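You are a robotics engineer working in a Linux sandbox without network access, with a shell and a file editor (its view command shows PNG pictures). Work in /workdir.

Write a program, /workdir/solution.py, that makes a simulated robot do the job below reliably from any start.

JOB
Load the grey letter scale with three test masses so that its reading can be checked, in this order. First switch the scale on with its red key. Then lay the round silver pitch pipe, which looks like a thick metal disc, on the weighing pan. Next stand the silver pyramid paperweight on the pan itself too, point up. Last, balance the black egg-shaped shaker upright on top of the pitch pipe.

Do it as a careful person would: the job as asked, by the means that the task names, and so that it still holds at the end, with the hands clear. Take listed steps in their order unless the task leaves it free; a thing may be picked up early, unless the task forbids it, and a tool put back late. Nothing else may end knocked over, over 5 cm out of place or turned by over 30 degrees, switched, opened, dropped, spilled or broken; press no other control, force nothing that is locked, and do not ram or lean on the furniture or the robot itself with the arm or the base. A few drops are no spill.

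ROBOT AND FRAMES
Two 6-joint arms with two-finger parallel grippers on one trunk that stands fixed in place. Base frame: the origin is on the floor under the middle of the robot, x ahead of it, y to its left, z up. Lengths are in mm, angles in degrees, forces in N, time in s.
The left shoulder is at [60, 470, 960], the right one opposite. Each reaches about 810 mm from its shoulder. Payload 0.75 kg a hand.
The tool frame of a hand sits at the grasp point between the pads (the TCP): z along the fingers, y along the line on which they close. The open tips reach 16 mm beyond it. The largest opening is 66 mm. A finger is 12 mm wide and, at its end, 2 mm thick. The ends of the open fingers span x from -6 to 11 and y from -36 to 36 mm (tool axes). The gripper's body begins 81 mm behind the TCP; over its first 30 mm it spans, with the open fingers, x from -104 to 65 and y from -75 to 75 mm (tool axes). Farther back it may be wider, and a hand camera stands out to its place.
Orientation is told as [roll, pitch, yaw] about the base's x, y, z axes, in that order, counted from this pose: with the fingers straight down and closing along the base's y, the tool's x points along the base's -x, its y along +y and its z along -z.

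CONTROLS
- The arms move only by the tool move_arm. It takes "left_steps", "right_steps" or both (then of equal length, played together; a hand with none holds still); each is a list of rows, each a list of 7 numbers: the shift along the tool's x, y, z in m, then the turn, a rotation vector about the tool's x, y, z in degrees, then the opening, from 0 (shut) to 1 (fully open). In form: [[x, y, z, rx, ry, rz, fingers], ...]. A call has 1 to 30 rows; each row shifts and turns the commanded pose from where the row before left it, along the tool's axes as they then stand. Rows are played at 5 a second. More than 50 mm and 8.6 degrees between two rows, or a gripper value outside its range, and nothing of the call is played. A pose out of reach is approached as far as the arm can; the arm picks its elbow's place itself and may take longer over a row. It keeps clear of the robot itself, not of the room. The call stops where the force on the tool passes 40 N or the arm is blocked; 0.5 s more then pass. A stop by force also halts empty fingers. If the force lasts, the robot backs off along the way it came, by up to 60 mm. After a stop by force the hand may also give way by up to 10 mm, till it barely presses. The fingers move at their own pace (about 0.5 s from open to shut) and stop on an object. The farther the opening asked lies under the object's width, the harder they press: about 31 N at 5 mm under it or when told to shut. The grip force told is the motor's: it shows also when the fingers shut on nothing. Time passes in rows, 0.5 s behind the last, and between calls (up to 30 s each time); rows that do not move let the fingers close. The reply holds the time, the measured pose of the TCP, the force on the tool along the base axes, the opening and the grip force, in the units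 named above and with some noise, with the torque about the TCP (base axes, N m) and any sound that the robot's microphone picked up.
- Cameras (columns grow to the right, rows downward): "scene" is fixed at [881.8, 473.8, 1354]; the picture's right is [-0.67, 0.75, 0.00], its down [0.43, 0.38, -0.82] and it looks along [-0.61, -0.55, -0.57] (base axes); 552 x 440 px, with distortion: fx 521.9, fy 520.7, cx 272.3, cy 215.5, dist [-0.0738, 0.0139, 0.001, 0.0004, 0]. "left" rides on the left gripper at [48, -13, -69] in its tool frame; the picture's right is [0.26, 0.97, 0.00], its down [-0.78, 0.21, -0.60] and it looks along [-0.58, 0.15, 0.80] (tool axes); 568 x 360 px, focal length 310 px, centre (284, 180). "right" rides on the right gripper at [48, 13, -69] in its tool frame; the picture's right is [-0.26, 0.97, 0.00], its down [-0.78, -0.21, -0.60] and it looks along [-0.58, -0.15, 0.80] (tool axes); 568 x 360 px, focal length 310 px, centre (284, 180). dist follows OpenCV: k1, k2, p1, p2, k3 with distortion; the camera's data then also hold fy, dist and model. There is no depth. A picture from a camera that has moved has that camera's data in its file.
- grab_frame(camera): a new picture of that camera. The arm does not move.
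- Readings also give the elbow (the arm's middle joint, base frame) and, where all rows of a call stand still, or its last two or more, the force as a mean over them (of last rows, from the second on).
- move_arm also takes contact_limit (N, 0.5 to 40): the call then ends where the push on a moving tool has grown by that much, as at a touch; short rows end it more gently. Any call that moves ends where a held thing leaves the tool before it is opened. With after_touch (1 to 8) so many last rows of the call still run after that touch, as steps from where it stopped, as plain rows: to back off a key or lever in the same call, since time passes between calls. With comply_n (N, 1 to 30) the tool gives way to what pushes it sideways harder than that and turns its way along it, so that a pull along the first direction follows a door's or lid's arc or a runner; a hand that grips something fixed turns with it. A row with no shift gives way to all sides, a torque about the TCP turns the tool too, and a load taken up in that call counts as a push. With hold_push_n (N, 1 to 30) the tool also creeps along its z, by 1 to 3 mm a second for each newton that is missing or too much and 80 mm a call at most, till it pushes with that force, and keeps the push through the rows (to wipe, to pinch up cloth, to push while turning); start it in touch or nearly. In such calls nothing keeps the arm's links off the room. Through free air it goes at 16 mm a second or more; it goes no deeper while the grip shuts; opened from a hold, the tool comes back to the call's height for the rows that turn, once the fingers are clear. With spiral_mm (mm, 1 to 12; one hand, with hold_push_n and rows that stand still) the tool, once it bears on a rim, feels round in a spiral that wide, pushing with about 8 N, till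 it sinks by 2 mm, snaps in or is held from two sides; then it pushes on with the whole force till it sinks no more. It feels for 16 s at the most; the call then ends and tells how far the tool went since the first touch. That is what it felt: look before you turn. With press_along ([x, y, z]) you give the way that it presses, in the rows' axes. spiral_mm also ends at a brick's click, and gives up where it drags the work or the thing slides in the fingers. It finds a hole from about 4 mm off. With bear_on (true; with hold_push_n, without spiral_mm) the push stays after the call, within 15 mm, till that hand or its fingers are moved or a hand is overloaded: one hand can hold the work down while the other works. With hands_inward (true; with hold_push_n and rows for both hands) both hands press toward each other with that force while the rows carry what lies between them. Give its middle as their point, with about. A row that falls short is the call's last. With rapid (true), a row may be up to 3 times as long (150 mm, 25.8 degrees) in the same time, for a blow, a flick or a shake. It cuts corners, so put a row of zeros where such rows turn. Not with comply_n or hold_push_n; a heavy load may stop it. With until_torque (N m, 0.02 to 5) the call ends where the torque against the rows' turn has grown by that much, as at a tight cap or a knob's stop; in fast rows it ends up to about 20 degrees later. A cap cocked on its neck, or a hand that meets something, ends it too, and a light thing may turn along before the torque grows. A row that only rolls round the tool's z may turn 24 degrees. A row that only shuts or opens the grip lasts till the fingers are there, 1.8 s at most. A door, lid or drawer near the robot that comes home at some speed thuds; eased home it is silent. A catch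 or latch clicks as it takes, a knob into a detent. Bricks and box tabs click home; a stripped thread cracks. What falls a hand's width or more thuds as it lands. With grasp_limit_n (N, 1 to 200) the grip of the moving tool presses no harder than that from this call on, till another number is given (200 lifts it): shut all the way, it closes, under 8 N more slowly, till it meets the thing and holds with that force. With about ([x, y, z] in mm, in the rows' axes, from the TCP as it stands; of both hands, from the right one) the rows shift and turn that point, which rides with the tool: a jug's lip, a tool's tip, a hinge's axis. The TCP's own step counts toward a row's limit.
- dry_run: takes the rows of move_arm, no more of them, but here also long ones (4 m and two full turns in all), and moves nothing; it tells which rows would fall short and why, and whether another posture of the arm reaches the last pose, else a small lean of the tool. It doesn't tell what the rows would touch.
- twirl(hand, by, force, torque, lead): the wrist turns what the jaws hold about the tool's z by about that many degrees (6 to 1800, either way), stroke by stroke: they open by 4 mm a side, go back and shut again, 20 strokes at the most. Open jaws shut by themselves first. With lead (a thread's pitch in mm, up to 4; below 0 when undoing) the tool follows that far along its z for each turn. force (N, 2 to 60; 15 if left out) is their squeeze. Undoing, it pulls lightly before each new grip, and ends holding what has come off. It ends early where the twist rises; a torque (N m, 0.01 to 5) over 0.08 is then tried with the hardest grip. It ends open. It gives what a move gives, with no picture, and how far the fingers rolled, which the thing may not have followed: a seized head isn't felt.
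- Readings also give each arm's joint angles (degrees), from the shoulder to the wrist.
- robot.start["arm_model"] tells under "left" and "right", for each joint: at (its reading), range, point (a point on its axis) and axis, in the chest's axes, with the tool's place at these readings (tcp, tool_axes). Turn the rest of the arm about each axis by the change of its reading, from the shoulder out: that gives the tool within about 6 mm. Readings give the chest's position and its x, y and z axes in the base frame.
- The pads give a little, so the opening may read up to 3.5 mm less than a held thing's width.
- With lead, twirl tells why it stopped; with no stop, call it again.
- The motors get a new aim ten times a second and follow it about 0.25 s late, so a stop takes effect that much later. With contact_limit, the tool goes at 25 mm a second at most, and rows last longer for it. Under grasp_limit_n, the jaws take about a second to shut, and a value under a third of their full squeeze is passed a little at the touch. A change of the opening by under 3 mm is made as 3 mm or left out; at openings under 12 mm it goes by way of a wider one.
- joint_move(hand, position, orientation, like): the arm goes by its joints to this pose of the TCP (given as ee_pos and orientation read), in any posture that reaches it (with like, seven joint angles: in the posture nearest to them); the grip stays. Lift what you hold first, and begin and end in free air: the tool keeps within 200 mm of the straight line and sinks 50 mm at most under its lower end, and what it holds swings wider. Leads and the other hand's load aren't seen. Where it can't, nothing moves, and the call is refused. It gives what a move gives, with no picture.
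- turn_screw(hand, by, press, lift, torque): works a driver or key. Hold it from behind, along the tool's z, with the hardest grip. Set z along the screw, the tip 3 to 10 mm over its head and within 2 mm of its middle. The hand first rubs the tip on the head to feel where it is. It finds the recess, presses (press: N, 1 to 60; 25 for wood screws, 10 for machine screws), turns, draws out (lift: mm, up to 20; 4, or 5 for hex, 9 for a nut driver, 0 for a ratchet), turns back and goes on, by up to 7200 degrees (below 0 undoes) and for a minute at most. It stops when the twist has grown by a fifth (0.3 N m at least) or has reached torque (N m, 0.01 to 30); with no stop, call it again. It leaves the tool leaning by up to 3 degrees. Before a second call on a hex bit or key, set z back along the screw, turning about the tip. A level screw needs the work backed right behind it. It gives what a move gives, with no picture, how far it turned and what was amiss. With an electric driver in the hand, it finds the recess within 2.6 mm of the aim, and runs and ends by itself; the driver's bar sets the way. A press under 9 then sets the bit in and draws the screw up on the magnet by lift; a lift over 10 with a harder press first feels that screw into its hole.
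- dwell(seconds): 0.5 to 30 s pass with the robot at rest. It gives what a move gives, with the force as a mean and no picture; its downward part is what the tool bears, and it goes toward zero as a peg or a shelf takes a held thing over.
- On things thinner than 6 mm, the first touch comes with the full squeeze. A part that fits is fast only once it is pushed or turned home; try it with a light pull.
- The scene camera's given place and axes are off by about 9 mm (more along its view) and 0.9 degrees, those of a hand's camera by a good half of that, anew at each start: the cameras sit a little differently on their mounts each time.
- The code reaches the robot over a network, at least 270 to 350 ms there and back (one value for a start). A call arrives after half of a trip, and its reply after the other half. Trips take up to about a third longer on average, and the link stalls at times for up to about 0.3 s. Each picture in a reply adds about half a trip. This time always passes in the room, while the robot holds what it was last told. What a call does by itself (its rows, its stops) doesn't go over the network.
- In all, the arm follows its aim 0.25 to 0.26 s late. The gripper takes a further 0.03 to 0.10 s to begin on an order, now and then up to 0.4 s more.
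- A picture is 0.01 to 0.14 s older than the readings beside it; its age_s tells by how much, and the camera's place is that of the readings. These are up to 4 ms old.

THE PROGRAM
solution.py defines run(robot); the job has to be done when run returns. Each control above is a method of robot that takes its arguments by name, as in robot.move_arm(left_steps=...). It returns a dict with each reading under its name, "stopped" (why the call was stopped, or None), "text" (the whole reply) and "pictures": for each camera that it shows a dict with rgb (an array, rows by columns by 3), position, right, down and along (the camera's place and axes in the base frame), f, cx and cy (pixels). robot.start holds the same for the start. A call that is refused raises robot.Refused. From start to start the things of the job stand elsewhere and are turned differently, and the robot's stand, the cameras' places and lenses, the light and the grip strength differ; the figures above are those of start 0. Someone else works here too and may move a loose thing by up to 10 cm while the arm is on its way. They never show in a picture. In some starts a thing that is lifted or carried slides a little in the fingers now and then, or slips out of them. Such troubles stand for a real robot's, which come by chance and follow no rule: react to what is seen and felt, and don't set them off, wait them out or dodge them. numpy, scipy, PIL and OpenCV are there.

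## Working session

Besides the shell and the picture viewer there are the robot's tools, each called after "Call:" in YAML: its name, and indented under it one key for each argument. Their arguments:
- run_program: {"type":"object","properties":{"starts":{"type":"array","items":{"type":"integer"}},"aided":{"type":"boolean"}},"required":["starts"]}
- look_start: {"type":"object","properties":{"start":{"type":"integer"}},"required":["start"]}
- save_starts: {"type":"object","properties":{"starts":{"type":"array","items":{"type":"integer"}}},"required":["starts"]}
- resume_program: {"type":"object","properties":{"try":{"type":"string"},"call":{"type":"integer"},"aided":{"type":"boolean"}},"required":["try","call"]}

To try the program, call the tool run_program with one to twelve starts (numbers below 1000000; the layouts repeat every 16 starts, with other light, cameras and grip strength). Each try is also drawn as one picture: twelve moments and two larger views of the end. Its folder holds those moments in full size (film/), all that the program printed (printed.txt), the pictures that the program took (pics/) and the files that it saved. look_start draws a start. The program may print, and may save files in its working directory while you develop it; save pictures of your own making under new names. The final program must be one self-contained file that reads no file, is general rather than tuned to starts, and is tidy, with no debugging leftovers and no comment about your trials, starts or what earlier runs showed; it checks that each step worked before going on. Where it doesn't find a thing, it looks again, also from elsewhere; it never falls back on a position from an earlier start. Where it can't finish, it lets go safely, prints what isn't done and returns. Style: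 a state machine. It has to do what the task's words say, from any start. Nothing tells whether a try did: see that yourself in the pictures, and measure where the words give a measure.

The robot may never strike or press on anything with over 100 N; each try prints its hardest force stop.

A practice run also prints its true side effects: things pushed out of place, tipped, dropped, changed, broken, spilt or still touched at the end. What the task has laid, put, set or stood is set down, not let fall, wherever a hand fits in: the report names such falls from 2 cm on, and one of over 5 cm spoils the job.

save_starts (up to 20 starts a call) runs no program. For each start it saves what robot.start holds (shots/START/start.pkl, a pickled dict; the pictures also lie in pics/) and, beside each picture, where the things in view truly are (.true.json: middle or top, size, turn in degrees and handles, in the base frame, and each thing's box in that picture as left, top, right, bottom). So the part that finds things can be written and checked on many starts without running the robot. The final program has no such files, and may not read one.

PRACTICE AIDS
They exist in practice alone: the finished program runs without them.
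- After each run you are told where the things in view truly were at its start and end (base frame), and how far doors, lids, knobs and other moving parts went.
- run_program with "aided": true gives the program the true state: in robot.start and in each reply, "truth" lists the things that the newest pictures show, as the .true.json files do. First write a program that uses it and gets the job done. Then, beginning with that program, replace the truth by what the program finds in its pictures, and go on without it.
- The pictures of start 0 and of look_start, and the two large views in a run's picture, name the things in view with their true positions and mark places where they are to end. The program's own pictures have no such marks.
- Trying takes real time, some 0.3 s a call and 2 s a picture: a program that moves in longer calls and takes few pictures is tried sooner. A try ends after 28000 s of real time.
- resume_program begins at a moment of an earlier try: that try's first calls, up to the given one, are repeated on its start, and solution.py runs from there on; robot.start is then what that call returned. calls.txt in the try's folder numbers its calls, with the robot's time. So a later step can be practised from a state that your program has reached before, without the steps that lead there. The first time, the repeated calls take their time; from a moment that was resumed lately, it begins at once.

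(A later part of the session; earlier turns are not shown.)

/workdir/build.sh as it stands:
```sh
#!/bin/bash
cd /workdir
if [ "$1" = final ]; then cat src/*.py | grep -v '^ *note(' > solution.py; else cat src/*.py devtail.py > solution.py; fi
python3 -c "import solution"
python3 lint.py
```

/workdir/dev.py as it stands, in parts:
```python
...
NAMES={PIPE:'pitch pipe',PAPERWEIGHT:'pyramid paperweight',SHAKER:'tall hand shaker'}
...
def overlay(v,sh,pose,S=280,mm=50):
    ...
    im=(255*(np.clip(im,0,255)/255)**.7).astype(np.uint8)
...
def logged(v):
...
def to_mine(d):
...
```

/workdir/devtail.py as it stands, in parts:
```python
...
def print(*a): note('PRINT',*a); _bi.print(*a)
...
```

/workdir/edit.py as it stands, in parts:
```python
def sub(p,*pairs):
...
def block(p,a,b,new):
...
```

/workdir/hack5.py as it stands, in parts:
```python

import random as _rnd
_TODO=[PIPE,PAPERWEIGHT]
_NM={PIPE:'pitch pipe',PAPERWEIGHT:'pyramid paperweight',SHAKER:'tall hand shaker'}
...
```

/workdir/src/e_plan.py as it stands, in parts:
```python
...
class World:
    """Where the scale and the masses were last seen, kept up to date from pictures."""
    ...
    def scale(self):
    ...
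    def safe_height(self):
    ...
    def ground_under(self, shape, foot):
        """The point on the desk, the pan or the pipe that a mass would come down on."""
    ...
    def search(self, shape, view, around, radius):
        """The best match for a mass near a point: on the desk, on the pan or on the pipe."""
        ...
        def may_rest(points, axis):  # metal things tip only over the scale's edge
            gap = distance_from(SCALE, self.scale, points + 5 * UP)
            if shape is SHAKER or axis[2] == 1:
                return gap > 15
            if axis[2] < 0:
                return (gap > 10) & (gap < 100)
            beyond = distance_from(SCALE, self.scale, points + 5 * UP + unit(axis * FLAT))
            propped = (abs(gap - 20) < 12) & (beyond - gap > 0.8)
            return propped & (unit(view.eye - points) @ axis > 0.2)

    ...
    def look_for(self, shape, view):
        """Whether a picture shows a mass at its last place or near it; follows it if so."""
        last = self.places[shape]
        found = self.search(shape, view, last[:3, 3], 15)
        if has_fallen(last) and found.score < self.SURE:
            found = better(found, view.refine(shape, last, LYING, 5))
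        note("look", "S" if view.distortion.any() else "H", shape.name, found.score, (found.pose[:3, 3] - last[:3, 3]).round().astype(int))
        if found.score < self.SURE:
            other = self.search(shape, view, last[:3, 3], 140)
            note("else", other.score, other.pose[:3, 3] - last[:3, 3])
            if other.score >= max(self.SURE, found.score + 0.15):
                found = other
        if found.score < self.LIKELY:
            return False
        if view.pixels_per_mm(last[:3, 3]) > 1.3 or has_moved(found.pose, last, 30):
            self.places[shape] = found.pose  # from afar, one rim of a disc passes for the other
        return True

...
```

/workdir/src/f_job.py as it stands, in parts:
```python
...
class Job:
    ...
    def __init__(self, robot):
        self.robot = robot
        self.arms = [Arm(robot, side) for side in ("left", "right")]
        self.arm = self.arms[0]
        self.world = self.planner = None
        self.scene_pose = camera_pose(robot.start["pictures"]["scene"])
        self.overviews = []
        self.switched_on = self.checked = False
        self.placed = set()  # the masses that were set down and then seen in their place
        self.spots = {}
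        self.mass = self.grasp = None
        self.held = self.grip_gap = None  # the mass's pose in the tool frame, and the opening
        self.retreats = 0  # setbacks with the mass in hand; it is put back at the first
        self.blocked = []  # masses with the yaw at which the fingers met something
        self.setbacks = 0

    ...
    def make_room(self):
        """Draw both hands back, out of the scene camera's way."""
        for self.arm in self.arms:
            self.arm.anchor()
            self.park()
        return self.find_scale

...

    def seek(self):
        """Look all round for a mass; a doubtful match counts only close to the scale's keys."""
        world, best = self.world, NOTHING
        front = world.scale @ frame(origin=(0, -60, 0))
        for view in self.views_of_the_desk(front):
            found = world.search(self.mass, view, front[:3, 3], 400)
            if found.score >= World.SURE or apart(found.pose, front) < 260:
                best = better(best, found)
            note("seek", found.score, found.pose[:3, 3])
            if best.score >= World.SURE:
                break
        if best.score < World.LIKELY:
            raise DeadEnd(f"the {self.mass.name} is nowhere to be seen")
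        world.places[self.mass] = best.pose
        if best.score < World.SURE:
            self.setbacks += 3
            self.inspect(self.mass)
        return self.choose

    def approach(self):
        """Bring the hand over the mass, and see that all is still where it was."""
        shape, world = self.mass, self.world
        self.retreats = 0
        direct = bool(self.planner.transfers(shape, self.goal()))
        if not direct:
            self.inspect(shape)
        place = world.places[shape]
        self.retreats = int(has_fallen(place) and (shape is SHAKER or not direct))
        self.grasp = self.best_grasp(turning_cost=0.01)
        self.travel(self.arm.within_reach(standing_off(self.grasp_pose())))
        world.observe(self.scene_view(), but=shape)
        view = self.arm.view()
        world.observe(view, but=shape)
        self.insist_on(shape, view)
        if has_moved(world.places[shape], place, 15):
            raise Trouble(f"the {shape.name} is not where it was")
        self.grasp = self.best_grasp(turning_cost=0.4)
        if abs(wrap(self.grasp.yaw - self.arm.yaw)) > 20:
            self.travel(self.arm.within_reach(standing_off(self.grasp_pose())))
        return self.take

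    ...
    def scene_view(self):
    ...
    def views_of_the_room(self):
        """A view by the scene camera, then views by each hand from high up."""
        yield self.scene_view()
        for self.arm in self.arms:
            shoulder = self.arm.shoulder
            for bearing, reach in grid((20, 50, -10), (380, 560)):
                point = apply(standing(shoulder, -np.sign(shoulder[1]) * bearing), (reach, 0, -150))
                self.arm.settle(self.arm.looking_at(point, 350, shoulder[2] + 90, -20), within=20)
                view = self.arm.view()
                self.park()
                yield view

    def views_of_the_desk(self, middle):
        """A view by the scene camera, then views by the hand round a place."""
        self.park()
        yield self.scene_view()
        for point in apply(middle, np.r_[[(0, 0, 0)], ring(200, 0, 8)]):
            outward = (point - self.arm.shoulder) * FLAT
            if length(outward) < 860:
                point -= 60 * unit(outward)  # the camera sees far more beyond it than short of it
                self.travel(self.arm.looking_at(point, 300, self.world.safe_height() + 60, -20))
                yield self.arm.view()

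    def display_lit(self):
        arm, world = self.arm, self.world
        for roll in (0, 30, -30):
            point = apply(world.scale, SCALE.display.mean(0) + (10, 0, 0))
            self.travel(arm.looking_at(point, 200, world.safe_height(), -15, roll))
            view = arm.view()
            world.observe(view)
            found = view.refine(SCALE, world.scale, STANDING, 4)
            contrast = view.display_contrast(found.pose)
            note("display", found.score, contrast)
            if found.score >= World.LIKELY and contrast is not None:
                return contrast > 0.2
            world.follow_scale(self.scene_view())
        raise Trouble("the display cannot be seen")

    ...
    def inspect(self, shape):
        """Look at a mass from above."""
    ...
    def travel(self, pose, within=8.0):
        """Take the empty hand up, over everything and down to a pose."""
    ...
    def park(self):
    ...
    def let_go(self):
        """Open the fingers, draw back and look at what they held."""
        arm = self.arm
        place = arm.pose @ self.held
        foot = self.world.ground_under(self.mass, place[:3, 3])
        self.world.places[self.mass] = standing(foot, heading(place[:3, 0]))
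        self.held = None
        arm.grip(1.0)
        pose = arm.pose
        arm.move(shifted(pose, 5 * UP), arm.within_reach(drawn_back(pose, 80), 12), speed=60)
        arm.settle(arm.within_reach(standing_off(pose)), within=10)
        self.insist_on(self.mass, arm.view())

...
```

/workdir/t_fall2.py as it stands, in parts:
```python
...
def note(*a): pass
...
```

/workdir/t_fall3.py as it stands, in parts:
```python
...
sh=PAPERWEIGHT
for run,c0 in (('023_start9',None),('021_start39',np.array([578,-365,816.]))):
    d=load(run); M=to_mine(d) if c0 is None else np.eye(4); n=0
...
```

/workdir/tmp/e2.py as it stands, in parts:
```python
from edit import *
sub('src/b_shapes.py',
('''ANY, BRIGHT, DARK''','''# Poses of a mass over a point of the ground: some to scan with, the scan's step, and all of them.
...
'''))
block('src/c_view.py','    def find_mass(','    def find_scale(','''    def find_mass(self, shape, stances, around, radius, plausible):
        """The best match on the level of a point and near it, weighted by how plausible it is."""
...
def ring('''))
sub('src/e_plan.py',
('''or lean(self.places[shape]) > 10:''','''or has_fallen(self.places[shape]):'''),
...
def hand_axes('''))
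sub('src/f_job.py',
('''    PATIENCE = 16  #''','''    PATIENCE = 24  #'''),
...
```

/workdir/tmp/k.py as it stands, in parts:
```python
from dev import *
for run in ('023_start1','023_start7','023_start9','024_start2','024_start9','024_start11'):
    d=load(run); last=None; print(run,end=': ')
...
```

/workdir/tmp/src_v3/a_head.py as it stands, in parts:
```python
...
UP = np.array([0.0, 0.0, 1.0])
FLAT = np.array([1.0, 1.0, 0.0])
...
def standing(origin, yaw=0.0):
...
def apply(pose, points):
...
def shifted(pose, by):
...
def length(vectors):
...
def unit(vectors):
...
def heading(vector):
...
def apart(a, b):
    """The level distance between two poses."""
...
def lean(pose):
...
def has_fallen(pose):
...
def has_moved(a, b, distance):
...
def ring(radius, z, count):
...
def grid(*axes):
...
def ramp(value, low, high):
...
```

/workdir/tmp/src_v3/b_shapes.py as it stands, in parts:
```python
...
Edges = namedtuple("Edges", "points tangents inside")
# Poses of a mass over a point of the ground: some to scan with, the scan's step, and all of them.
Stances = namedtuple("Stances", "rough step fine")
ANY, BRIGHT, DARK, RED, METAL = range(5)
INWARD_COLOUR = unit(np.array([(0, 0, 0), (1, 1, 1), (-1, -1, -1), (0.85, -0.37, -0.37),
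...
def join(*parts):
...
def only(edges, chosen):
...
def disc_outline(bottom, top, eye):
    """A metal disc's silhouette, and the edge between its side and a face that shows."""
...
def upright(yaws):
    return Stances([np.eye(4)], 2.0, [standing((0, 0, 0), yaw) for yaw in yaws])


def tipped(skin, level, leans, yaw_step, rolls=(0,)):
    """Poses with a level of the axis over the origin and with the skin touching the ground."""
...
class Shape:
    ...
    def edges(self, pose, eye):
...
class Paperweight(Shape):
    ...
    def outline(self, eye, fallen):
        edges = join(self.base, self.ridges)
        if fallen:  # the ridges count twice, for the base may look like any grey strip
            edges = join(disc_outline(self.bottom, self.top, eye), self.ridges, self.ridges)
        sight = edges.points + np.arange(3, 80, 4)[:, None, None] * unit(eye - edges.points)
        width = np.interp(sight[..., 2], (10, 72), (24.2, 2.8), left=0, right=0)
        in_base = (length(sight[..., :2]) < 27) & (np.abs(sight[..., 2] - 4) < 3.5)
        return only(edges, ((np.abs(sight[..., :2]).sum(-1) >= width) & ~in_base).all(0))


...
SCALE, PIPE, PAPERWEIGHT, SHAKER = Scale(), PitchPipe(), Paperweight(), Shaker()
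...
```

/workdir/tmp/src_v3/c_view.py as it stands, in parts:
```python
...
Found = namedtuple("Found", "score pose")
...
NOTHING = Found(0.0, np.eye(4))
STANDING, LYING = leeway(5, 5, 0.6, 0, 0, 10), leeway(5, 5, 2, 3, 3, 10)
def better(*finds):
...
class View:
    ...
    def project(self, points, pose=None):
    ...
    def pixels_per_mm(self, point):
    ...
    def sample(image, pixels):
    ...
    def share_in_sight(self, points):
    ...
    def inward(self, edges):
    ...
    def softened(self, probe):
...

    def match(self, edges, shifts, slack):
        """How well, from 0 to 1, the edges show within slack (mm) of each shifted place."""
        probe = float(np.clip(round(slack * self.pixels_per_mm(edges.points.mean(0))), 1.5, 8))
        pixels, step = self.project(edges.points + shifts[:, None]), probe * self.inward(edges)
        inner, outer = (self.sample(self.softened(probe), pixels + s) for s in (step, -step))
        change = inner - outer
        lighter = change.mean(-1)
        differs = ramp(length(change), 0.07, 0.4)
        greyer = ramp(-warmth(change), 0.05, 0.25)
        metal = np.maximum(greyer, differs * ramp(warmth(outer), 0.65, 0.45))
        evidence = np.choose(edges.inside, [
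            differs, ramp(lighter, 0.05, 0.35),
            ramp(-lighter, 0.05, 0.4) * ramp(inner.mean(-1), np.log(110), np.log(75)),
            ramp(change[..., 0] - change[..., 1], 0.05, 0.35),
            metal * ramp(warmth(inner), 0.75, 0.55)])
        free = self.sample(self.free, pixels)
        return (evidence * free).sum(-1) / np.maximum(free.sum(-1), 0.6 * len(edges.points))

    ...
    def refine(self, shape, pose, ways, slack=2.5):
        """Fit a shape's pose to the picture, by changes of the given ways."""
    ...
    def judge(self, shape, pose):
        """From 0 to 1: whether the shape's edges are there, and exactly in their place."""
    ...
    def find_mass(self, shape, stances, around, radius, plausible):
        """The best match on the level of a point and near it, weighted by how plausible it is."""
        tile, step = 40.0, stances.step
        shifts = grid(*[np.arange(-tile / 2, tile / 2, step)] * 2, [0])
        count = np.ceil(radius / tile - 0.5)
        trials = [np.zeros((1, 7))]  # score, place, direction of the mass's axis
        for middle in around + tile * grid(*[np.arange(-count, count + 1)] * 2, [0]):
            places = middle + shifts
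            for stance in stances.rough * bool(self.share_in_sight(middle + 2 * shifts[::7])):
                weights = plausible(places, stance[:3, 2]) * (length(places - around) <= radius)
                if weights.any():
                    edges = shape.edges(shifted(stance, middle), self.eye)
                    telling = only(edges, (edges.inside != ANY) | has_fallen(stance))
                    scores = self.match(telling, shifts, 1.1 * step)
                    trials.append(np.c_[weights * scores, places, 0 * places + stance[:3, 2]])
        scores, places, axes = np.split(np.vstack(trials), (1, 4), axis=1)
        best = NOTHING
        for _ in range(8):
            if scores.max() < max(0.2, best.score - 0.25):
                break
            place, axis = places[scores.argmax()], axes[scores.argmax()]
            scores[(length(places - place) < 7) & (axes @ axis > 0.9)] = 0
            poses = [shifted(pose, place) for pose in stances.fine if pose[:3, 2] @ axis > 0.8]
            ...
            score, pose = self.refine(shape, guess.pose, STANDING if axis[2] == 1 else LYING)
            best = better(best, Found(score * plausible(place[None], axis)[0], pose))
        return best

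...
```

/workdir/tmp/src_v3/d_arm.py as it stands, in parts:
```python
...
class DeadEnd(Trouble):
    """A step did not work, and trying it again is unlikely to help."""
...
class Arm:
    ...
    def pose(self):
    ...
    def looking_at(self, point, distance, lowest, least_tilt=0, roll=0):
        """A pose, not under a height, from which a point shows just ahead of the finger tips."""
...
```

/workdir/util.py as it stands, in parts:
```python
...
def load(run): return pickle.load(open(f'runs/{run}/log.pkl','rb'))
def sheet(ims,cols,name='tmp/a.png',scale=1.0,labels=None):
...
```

View /workdir/tmp/a.png

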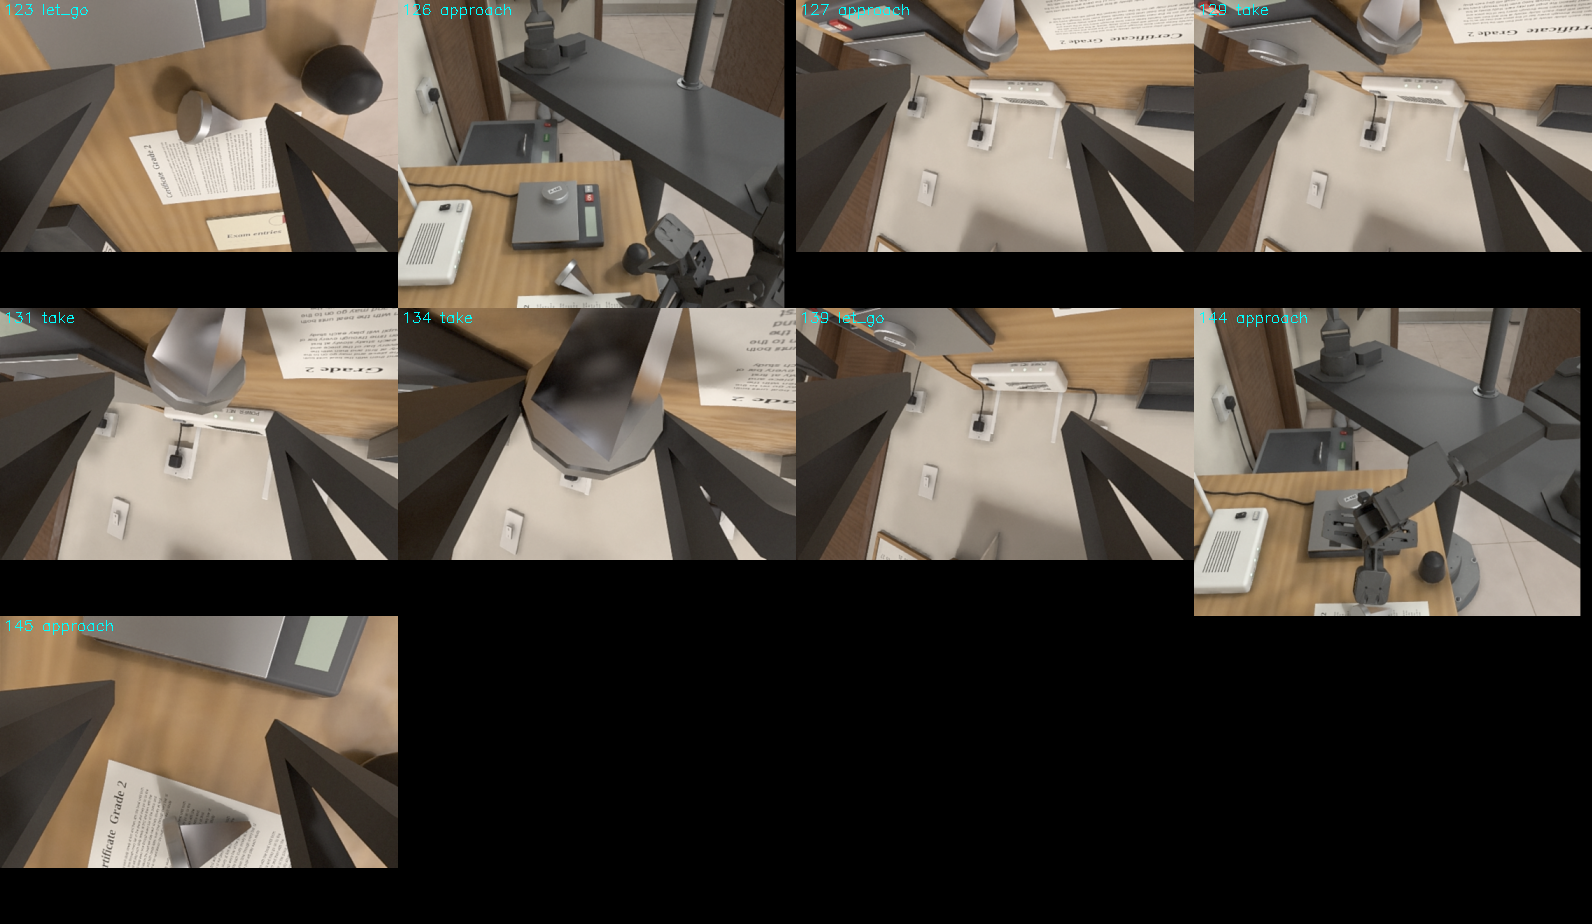

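```bash
cd /workdir && export OMP_NUM_THREADS=1 && cat > mk_lying.py <<'E'
from dev import *
import dev; dev.note=lambda *a:None
sh=PAPERWEIGHT; OUT=[]; ims=[]; labs=[]
cases=[('023_start7',90,104,None),('023_start9',113,150,None),('024_start2',97,160,None),('024_start9',123,134,None),('024_start9',139,176,None),('024_start11',89,104,None),('021_start39',112,150,[578,-365,816.])]
for run,a,b,c0 in cases:
    d=load(run); V=[v for v in d['views'] if a<=v['call']<=b]
    c=apply(to_mine(d),V[-1]['truth'][NAMES[sh]]['centre']) if c0 is None else np.array(c0)
    U=[]
    for v in V:
        if all(length(v['pose'][:3,3]-u['pose'][:3,3])>15 or (v['free']!=u['free']).mean()>.05 for u in U): U.append(v)
    W=[logged(v) for v in U]; vis=[w for w in W if w.share_in_sight(c+ring(35,0,12))>.8 and not w.distortion.any()]
    desk=d['scale'][2,3]-33
    poses=[p for p in tipped(np.r_[sh.bottom,sh.top],36,(111.5,),6,range(0,90,15))]
    shifts=grid(*[np.arange(-10,10.1,2)]*2,[0])
    sc=np.array([sum(w.match(sh.edges(shifted(p,(c[0],c[1],desk)),w.eye),shifts,1.8) for w in vis) for p in poses])
    i,j=np.unravel_index(sc.argmax(),sc.shape); pose=shifted(poses[i],shifts[j]+(c[0],c[1],desk))
    print(run,len(U),len(vis),sc.max()/len(vis),shifts[j],heading(pose[:3,2]))
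    for v,w in zip(U,W):
        s=w.share_in_sight(sh.edges(pose,w.eye).points)
        OUT.append(dict(v,run=run,true=pose,scale=d['scale'],side=d['side'],vis=s))
        if s>.6:
            f=w.refine(sh,pose,LYING); ims.append(overlay(w,sh,f.pose,160,60)); labs.append('%s %d %.2f'%(run[9:],v['call'],f.score))
pickle.dump(OUT,open('tmp/lying.pkl','wb'))
sheet(ims,10,labels=labs)
E
python3 mk_lying.py
```

```text
023_start7 5 4 0.7647450652318437 [2. 2. 0.] -5.999999999999997
023_start9 17 5 0.7578860645448867 [ 2. -2.  0.] 48.00000000000001
024_start2 18 3 0.5590340266533415 [2. 0. 0.] 59.99999999999999
024_start9 6 1 0.7718932494835954 [2. 0. 0.] 102.0
024_start9 16 4 0.6530781873145753 [2. 0. 0.] 168.0
024_start11 6 5 0.7575924794249855 [ 2. -2.  0.] -5.999999999999997
021_start39 17 4 0.8107800108084708 [ -2. -10.   0.] -30.00000000000003
```

View /workdir/tmp/a.png

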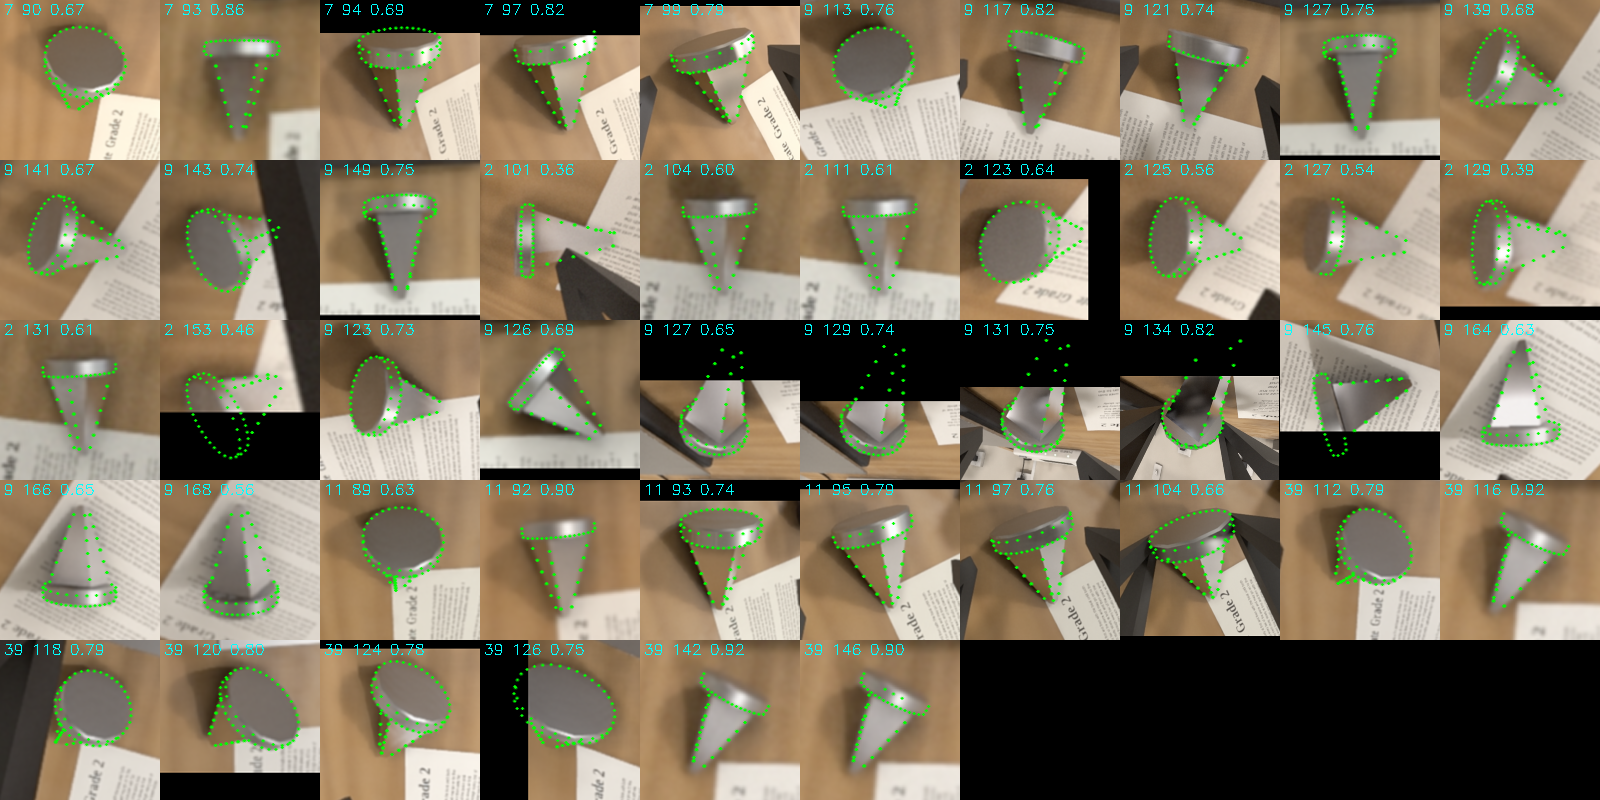

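```bash
cd /workdir && export OMP_NUM_THREADS=1 && cat > mk_cands.py <<'E'
from dev import *
import dev; dev.note=lambda *a:None
from multiprocessing import Pool
sh=PAPERWEIGHT; D=pickle.load(open('tmp/lying.pkl','rb'))
def job(k):
    v=D[k]; w=logged(v); C=[]
    ref=w.refine
    def refine(shape,pose,ways,slack=2.5):
        f=ref(shape,pose,ways,slack)
        if has_fallen(f.pose): C.append(f.pose)
        return f
    w.refine=refine
    W=World(v['scale'],np.array([60,470 if v['side']=='left' else -470,960.])); W.unsteady.add(sh); W.places[PIPE]=v['places']['pitch pipe']
    t0=time.time(); f=W.search(sh,w,apply(W.scale,(0,-60,0)),400)
    return C,time.time()-t0
with Pool(2) as p: R=p.map(job,range(len(D)))
pickle.dump(R,open('tmp/cands.pkl','wb'))
n=h=0
for v,(C,t) in zip(D,R):
    if v['vis']>.8:
        n+=1; ok=any(not has_moved(c,v['true'],12) for c in C); h+=ok
        if not ok: print('missed',v['run'],v['call'])
print(h,n,np.mean([t for _,t in R]),max(t for _,t in R))
E
time python3 mk_cands.py
```

```text
missed 023_start9 117
missed 024_start2 101
missed 024_start2 104
missed 024_start2 111
missed 024_start2 125
missed 024_start2 129
missed 024_start9 164
missed 024_start9 166
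missed 024_start9 168
31 40 6.8930739963755885 13.325842142105103
real	5m2.603s
user	9m40.381s
sys	0m0.930s
```

```bash
cd /workdir && export OMP_NUM_THREADS=1 && cat > t_meas.py <<'E'
from dev import *
import dev; dev.note=lambda *a:None
sh=PAPERWEIGHT; D=pickle.load(open('tmp/lying.pkl','rb')); R=pickle.load(open('tmp/cands.pkl','rb'))
def field(w,probe,lo,hi,cache={}):
    k=(id(w),probe,lo,hi)
    if k not in w.__dict__.setdefault('F',{}):
        im=w.softened(probe); gx,gy=cv2.Sobel(im,-1,1,0)/8,cv2.Sobel(im,-1,0,1)/8
        T=cv2.GaussianBlur(np.dstack([(gx*gx-gy*gy).sum(-1),2*(gx*gy).sum(-1),(gx*gx+gy*gy).sum(-1)]),(0,0),.5*probe)
        w.F[k]=np.dstack([T[...,:2]/(T[...,2:]+1e-9),ramp(np.sqrt(T[...,2])*2*probe,lo,hi)])
    return w.F[k]
def ori(w,pose,slack,lo,hi,c0,c1,floor=.6):
    e=sh.edges(pose,w.eye); probe=float(np.clip(round(slack*w.pixels_per_mm(e.points.mean(0))),1.5,8))
    px=w.project(e.points); n=w.inward(e); F=w.sample(field(w,probe,lo,hi),px)
    a=F[:,0]*(n[:,0]**2-n[:,1]**2)+F[:,1]*2*n[:,0]*n[:,1]
    fr=w.sample(w.free,px)
    return (ramp(a,c0,c1)*F[:,2]*fr).sum()/max(fr.sum(),floor*len(px))
M={'judge':lambda w,p:w.judge(sh,p)}
for sl in (.7,1.5):
  for lo,hi in ((.015,.06),(.03,.12),(.05,.25)):
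    for c0,c1 in ((.3,.8),(.7,.95)):
        M['o %.1f %.3f %.1f'%(sl,lo,c0)]=lambda w,p,a=(sl,lo,hi,c0,c1):ori(w,p,*a,floor=.85)
T={k:[] for k in M}; Fa={k:[] for k in M}
for v,(C,_) in zip(D,R):
    w=logged(v)
    tp=better(w.refine(sh,v['true'],LYING),*[Found(w.judge(sh,c),c) for c in C if not has_moved(c,v['true'],12)]).pose if v['vis']>.8 else None
    C=[c for c in C if length(apply(c,30*UP)-apply(v['true'],30*UP))>45]
    for k,m in M.items():
        if tp is not None: T[k].append(m(w,tp))
        Fa[k]+= [m(w,c) for c in C]
def rep(k,t,f):
    t,f=np.array(t),np.array(f); print('%-22s true'%k,np.percentile(t,[0,10,25,50]),'false',np.percentile(f,[50,90,99,100]),'above99 %.2f'%(t>np.percentile(f,99)).mean())
for k in M: rep(k,T[k],Fa[k])
for k in list(M)[1:]: rep('j*'+k,np.sqrt(np.array(T[k])*T['judge']),np.sqrt(np.array(Fa[k])*Fa['judge']))
E
time python3 t_meas.py
```

```text
judge                  true [0.36 0.56 0.66 0.76] false [0.44 0.59 0.76 0.86] above99 0.47
o 0.7 0.015 0.3        true [0.5  0.59 0.65 0.78] false [0.45 0.61 0.72 0.87] above99 0.65
o 0.7 0.015 0.7        true [0.34 0.39 0.47 0.61] false [0.28 0.45 0.56 0.68] above99 0.53
o 0.7 0.030 0.3        true [0.45 0.56 0.62 0.78] false [0.43 0.6  0.71 0.85] above99 0.65
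o 0.7 0.030 0.7        true [0.31 0.38 0.47 0.61] false [0.28 0.44 0.55 0.68] above99 0.57
o 0.7 0.050 0.3        true [0.34 0.51 0.58 0.75] false [0.4  0.57 0.67 0.79] above99 0.68
o 0.7 0.050 0.7        true [0.23 0.36 0.47 0.6 ] false [0.26 0.42 0.53 0.65] above99 0.55
o 1.5 0.015 0.3        true [0.5  0.59 0.64 0.76] false [0.45 0.62 0.74 0.89] above99 0.57
o 1.5 0.015 0.7        true [0.29 0.38 0.47 0.6 ] false [0.29 0.46 0.62 0.71] above99 0.42
o 1.5 0.030 0.3        true [0.49 0.56 0.63 0.76] false [0.44 0.61 0.74 0.89] above99 0.57
o 1.5 0.030 0.7        true [0.28 0.37 0.47 0.6 ] false [0.28 0.45 0.62 0.71] above99 0.42
o 1.5 0.050 0.3        true [0.41 0.51 0.61 0.74] false [0.41 0.58 0.72 0.89] above99 0.57
o 1.5 0.050 0.7        true [0.24 0.35 0.46 0.59] false [0.27 0.44 0.61 0.7 ] above99 0.42
j*o 0.7 0.015 0.3      true [0.42 0.59 0.65 0.77] false [0.45 0.57 0.69 0.79] above99 0.68
j*o 0.7 0.015 0.7      true [0.35 0.47 0.56 0.67] false [0.35 0.48 0.61 0.76] above99 0.65
j*o 0.7 0.030 0.3      true [0.4  0.57 0.63 0.76] false [0.44 0.56 0.69 0.79] above99 0.68
j*o 0.7 0.030 0.7      true [0.33 0.47 0.55 0.67] false [0.35 0.48 0.61 0.76] above99 0.65
j*o 0.7 0.050 0.3      true [0.35 0.55 0.62 0.76] false [0.42 0.54 0.66 0.78] above99 0.70
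j*o 0.7 0.050 0.7      true [0.29 0.46 0.55 0.67] false [0.34 0.47 0.6  0.74] above99 0.60
j*o 1.5 0.015 0.3      true [0.42 0.58 0.65 0.76] false [0.45 0.57 0.69 0.79] above99 0.68
j*o 1.5 0.015 0.7      true [0.32 0.47 0.56 0.66] false [0.35 0.49 0.61 0.75] above99 0.62
j*o 1.5 0.030 0.3      true [0.42 0.57 0.65 0.76] false [0.44 0.57 0.69 0.79] above99 0.68
j*o 1.5 0.030 0.7      true [0.32 0.47 0.55 0.66] false [0.35 0.48 0.61 0.75] above99 0.60
j*o 1.5 0.050 0.3      true [0.39 0.55 0.64 0.75] false [0.43 0.55 0.67 0.78] above99 0.68
j*o 1.5 0.050 0.7      true [0.3  0.46 0.54 0.66] false [0.35 0.48 0.6  0.74] above99 0.60
real	0m14.570s
user	0m14.080s
sys	0m0.448s
```

```bash
cd /workdir && export OMP_NUM_THREADS=1 && cat > tmp/k.py <<'E'
from dev import *
import dev; dev.note=lambda *a:None
sh=PAPERWEIGHT; D=pickle.load(open('tmp/lying.pkl','rb')); R=pickle.load(open('tmp/cands.pkl','rb'))
L=[]
for v,(C,_) in zip(D,R):
    w=logged(v)
    C=[c for c in C if length(apply(c,30*UP)-apply(v['true'],30*UP))>45]
    if C:
        c=max(C,key=lambda c:w.judge(sh,c)); L.append((w.judge(sh,c),overlay(w,sh,c,160,70),'%s %d'%(v['run'][9:],v['call']),w.share_in_sight(sh.edges(c,w.eye).points)))
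L.sort(key=lambda l:-l[0]); L=L[:30]
sheet([l[1] for l in L],10,labels=['%s %.2f %.1f'%(l[2],l[0],l[3]) for l in L])
E
python3 - < tmp/k.py
```

```text
(no output)
```

View /workdir/tmp/a.png

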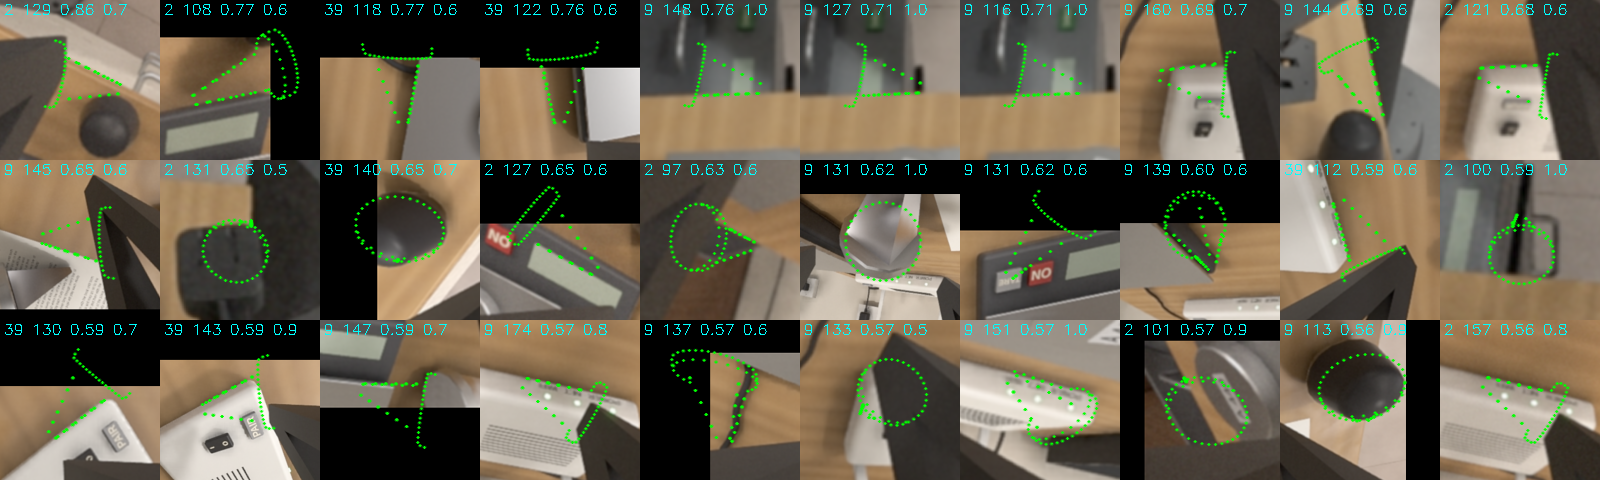

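```bash
cd /workdir && export OMP_NUM_THREADS=1 && cat > tmp/k.py <<'E'
from edit import *
sub('src/b_shapes.py',
('''        edges = join(self.base, self.ridges)
        if fallen:  # the ridges count twice, for the base may look like any grey strip
            edges = join(disc_outline(self.bottom, self.top, eye), self.ridges, self.ridges)
        sight = edges.points + np.arange(3, 80, 4)[:, None, None] * unit(eye - edges.points)
        width = np.interp(sight[..., 2], (10, 72), (24.2, 2.8), left=0, right=0)
        in_base = (length(sight[..., :2]) < 27) & (np.abs(sight[..., 2] - 4) < 3.5)
        return only(edges, ((np.abs(sight[..., :2]).sum(-1) >= width) & ~in_base).all(0))
''','''        if not fallen:
            return self.unhidden(join(self.base, self.ridges), eye)
        base = self.unhidden(disc_outline(self.bottom, self.top, eye), eye, base_radius=0)
        ridges = self.unhidden(self.ridges, eye, grazing=0.12)
        return join(base, ridges, ridges)  # twice, for the base may look like any grey strip

    @staticmethod
    def unhidden(edges, eye, base_radius=27, grazing=0.0):
        """The edges whose lines of sight pass the base, and do more than graze the spire."""
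        steps = np.arange(3, 80, 4)[:, None]
        sight = edges.points + steps[..., None] * unit(eye - edges.points)
        width = np.interp(sight[..., 2], (10, 72), (24.2, 2.8), left=-np.inf, right=-np.inf)
        in_spire = np.abs(sight[..., :2]).sum(-1) < width + grazing * steps
        in_base = (length(sight[..., :2]) < base_radius) & (np.abs(sight[..., 2] - 4) < 3.5)
        return only(edges, ~(in_spire | in_base).any(0))
'''))
sub('src/c_view.py',
('''                    scores = self.match(telling, shifts, 1.1 * step)
''','''                    scores = self.match(telling, shifts, 1.1 * step, stances.in_sight)
'''),
('''    def match(self, edges, shifts, slack):
''','''    def match(self, edges, shifts, slack, in_sight=0.6):
'''),
('''np.maximum(free.sum(-1), 0.6 * len(edges.points))''','''np.maximum(free.sum(-1), in_sight * len(edges.points))'''),
('''            best = better(best, Found(score * plausible(place[None], axis)[0], pose))
''','''            in_sight = max(self.share_in_sight(shape.edges(pose, self.eye).points), 0.6)
            score *= min(in_sight / stances.in_sight, 1) * plausible(place[None], axis)[0]
            best = better(best, Found(score, pose))
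'''))
sub('src/b_shapes.py',
('''# Poses of a mass over a point of the ground: some to scan with, the scan's step, and all of them.
Stances = namedtuple("Stances", "rough step fine")
''','''# Poses of a mass over a point of the ground: some to scan with, the scan's step, all of them, and
# the share of the outline that has to be in sight for a full score.
Stances = namedtuple("Stances", "rough step fine in_sight", defaults=[0.9])
'''),
('''[standing((0, 0, 0), yaw) for yaw in yaws])''','''[standing((0, 0, 0), yaw) for yaw in yaws], 0.6)'''))
sub('src/e_plan.py',('(gap > 10) & (gap < 100)','(gap > 10) & (gap < 170)'))
E
python3 - < tmp/k.py && time python3 mk_cands.py && python3 t_meas.py | grep -E "judge|0.7 0.0.. 0.3"
```

```text
missed 023_start7 93
missed 024_start2 101
missed 024_start2 104
missed 024_start2 131
missed 024_start9 164
missed 024_start9 166
missed 024_start9 168
missed 021_start39 126
32 40 9.218979942097384 18.225932359695435
judge                  true [0.39 0.56 0.66 0.74] false [0.46 0.58 0.69 0.72] above99 0.57
o 0.7 0.015 0.3        true [0.45 0.62 0.68 0.75] false [0.48 0.62 0.73 0.87] above99 0.57
o 0.7 0.030 0.3        true [0.43 0.59 0.65 0.75] false [0.46 0.61 0.72 0.85] above99 0.57
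o 0.7 0.050 0.3        true [0.33 0.56 0.61 0.72] false [0.43 0.57 0.69 0.79] above99 0.55
j*o 0.7 0.015 0.3      true [0.44 0.62 0.66 0.75] false [0.46 0.58 0.66 0.69] above99 0.78
j*o 0.7 0.030 0.3      true [0.43 0.6  0.64 0.75] false [0.46 0.57 0.66 0.69] above99 0.70
j*o 0.7 0.050 0.3      true [0.38 0.57 0.63 0.73] false [0.43 0.57 0.64 0.66] above99 0.68
real	6m41.441s
user	12m56.991s
sys	0m1.189s
```

```bash
cd /workdir && export OMP_NUM_THREADS=1 && cat > t_local.py <<'E'
from dev import *
import dev; dev.note=lambda *a:None
from multiprocessing import Pool
sh=PAPERWEIGHT; D=[v for v in pickle.load(open('tmp/lying.pkl','rb')) if v['vis']>.8]
def job(k):
    v=D[k]; w=logged(v)
    W=World(v['scale'],np.array([60,470 if v['side']=='left' else -470,960.])); W.unsteady.add(sh); W.places[PIPE]=v['places']['pitch pipe']; W.places[SHAKER]=v['places']['shaker']
    t0=time.time(); c=v['true'][:3,3]; f=W.search(sh,w,c+50*unit(W.scale[:3,3]-c),140)
    return f,time.time()-t0,overlay(w,sh,f.pose,160,70)
with Pool(2) as p: R=p.map(job,range(len(D)))
ok=[not has_moved(f.pose,v['true'],12) for v,(f,_,_) in zip(D,R)]
print(sum(ok),len(ok),'time %.1f'%np.mean([r[1] for r in R]))
print('good',np.sort([r[0].score for r,o in zip(R,ok) if o]))
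bad=[(v,r) for v,r,o in zip(D,R,ok) if not o]
print([(v['run'][4:],v['call'],round(float(r[0].score),2),round(lean(r[0].pose))) for v,r in bad])
sheet([r[2] for v,r in bad],10,labels=['%s %d %.2f'%(v['run'][9:],v['call'],r[0].score) for v,r in bad])
E
time python3 t_local.py
```

```text
35 40 time 5.1
good [0.54 0.57 0.57 0.57 0.59 0.6  0.62 0.63 0.64 0.65 0.65 0.65 0.67 0.68 0.71 0.71 0.72 0.73 0.75 0.76 0.77 0.77 0.77 0.78 0.8  0.8  0.82 0.86 0.87 0.87 0.91 0.91 0.91 0.92 0.97]
[('start2', 127, 0.41, 0), ('start2', 129, 0.55, 110), ('start9', 164, 0.57, 111), ('start9', 166, 0.69, 109), ('start9', 168, 0.64, 111)]
real	1m44.991s
user	3m23.665s
sys	0m0.449s
```

View /workdir/tmp/a.png

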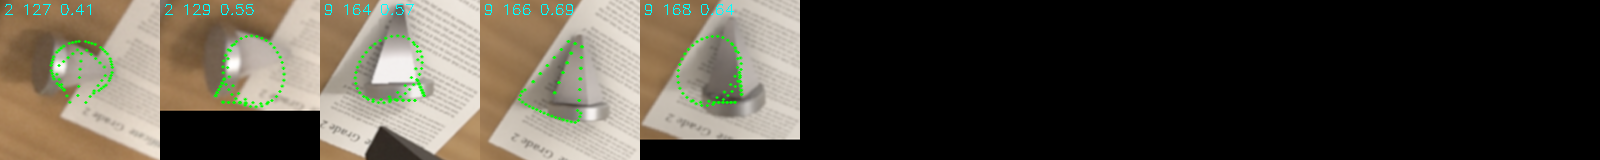

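```bash
cd /workdir && export OMP_NUM_THREADS=1 && cat > tmp/k.py <<'E'
from edit import *
block('src/f_job.py','    def seek(self):','    def approach(self):','''    def seek(self):
        """Look for a mass round the point where it left the hand, and failing that all over."""
        areas = [(apply(self.world.scale, (0, -60, 0)), 400)]
        if self.mass in self.released:
            areas.insert(0, (self.released[self.mass], 140))
        for middle, radius in areas:
            found = self.best_find(middle, radius)
            if found.score >= World.LIKELY:
                self.world.places[self.mass] = found.pose
                if found.score < World.SURE:
                    self.setbacks += 2
                    self.inspect(self.mass)
                return self.choose
        raise DeadEnd(f"the {self.mass.name} is nowhere to be seen")

''')
block('src/f_job.py','    def views_of_the_desk(self, middle):','    def display_lit(self):','''    def views_of_the_desk(self, middle, radius):
        """A view by the scene camera, then views by the hand that cover an area."""
        shoulder = self.arm.shoulder
        self.park()
        yield self.scene_view()
        for point in middle + np.r_[[(0, 0, 0)], ring(radius / 2, 0, round(radius / 50))]:
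            outward = (point - shoulder) * FLAT
            if length(outward) < 860:  # the camera sees far more beyond a point than short of it
                point -= min(60, length(outward) - 220) * unit(outward)
                self.travel(self.arm.looking_at(point, 300, self.world.safe_height() + 60, -20))
                yield self.arm.view()

    def best_find(self, middle, radius):
        """The best match for the mass in an area; a doubtful one counts only near its middle."""
        best = NOTHING
        for view in self.views_of_the_desk(middle, radius):
            found = self.world.search(self.mass, view, middle, radius)
            note("seek", found.score, found.pose[:3, 3])
            if found.score >= World.SURE:
                return found
            if apart(found.pose, standing(middle)) < 260:
                best = better(best, found)
        return best

''')
sub('src/f_job.py',
('''        shoulder = self.arm.shoulder
        self.park()
''','''        self.park()
'''),('(point - shoulder) * FLAT','(point - self.arm.shoulder) * FLAT'),
('''        self.spots = {}
''','''        self.spots = {}  # where on the pan the pipe and the paperweight are to go
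        self.released = {}  # where each mass last left the hand
'''),
('''        foot = self.world.ground_under(self.mass, place[:3, 3])
        self.world.places''','''        foot = self.released[self.mass] = self.world.ground_under(self.mass, place[:3, 3])
        self.world.places'''))
sub('src/e_plan.py',
('''        if found.score < self.LIKELY:
            return False
''','''        if found.score < (self.LIKELY if found.pose[:3, 2] @ last[:3, 2] > 0.9 else self.SURE):
            return False
'''))
E
cat edit.py; python3 - < tmp/k.py && ./build.sh && grep -n -A22 "def seek" src/f_job.py | head -30; grep -n -B2 -A12 "def follow_opening" src/f_job.py
```

```text
def sub(p,*pairs):
    s=open(p).read()
    for a,b in pairs:
        assert s.count(a)==1,(p,a,s.count(a))
        s=s.replace(a,b)
    open(p,'w').write(s)
def block(p,a,b,new):
    s=open(p).read(); i=s.index(a); j=s.index(b,i+len(a)) if b else len(s)
    open(p,'w').write(s[:i]+new+s[j:])
name trouble 1241
name trouble 1240
unused set()
long [] lines 1662
152:    def seek(self):
153-        """Look for a mass round the point where it left the hand, and failing that all over."""
154-        areas = [(apply(self.world.scale, (0, -60, 0)), 400)]
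155-        if self.mass in self.released:
156-            areas.insert(0, (self.released[self.mass], 140))
157-        for middle, radius in areas:
158-            found = self.best_find(middle, radius)
159-            if found.score >= World.LIKELY:
160-                self.world.places[self.mass] = found.pose
161-                if found.score < World.SURE:
162-                    self.setbacks += 2
163-                    self.inspect(self.mass)
164-                return self.choose
165-        raise DeadEnd(f"the {self.mass.name} is nowhere to be seen")
166-
167-    def approach(self):
168-        """Bring the hand over the mass, and see that all is still where it was."""
169-        shape, world = self.mass, self.world
170-        self.retreats = 0
171-        direct = bool(self.planner.transfers(shape, self.goal()))
172-        if not direct:
173-            self.inspect(shape)
174-        place = world.places[shape]
362-        self.insist_on(shape, self.arm.view())
363-
364:    def follow_opening(self):
365-        """Whether the fingers have closed on a thinner part of the held mass; follows it if so."""
366-        if self.arm.gap > self.grip_gap - 1.5:
367-            return False
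368-        radii, levels = self.mass.profile[:0:-1].T
369-        level = np.interp(self.arm.gap / 2 + 1.5, radii, levels)
370-        slide = max(level - apply(inverse(self.held), TIPS)[2], 0)
371-        self.held, self.grip_gap = self.held @ frame(origin=-slide * UP), self.arm.gap
372-        note("BIG SLIDE", self.arm.gap, slide)
373-        return True
374-
375-    def has_slid(self):
376-        """Follow the held mass by the opening and by the camera; tells whether it has slid."""
```

```bash
cd /workdir && export OMP_NUM_THREADS=1 && cat > tmp/k.py <<'E'
from edit import *
sub('src/f_job.py',('''        if self.arm.gap > self.grip_gap - 1.5:
''','''        if not 5 < self.arm.gap < self.grip_gap - 1.5:
'''))
E
python3 - < tmp/k.py && ./build.sh && sed 's/_TODO=\[PIPE,PAPERWEIGHT\]/_TODO=[PAPERWEIGHT]/' hack5.py >> solution.py && python3 -c "import solution" && tail -22 solution.py | head -5
```

```text
name trouble 1241
name trouble 1240
unused set()
long [] lines 1662
import random as _rnd
_TODO=[PAPERWEIGHT]
_NM={PIPE:'pitch pipe',PAPERWEIGHT:'pyramid paperweight',SHAKER:'tall hand shaker'}
_carry=Job.carry
def carry(self):
```

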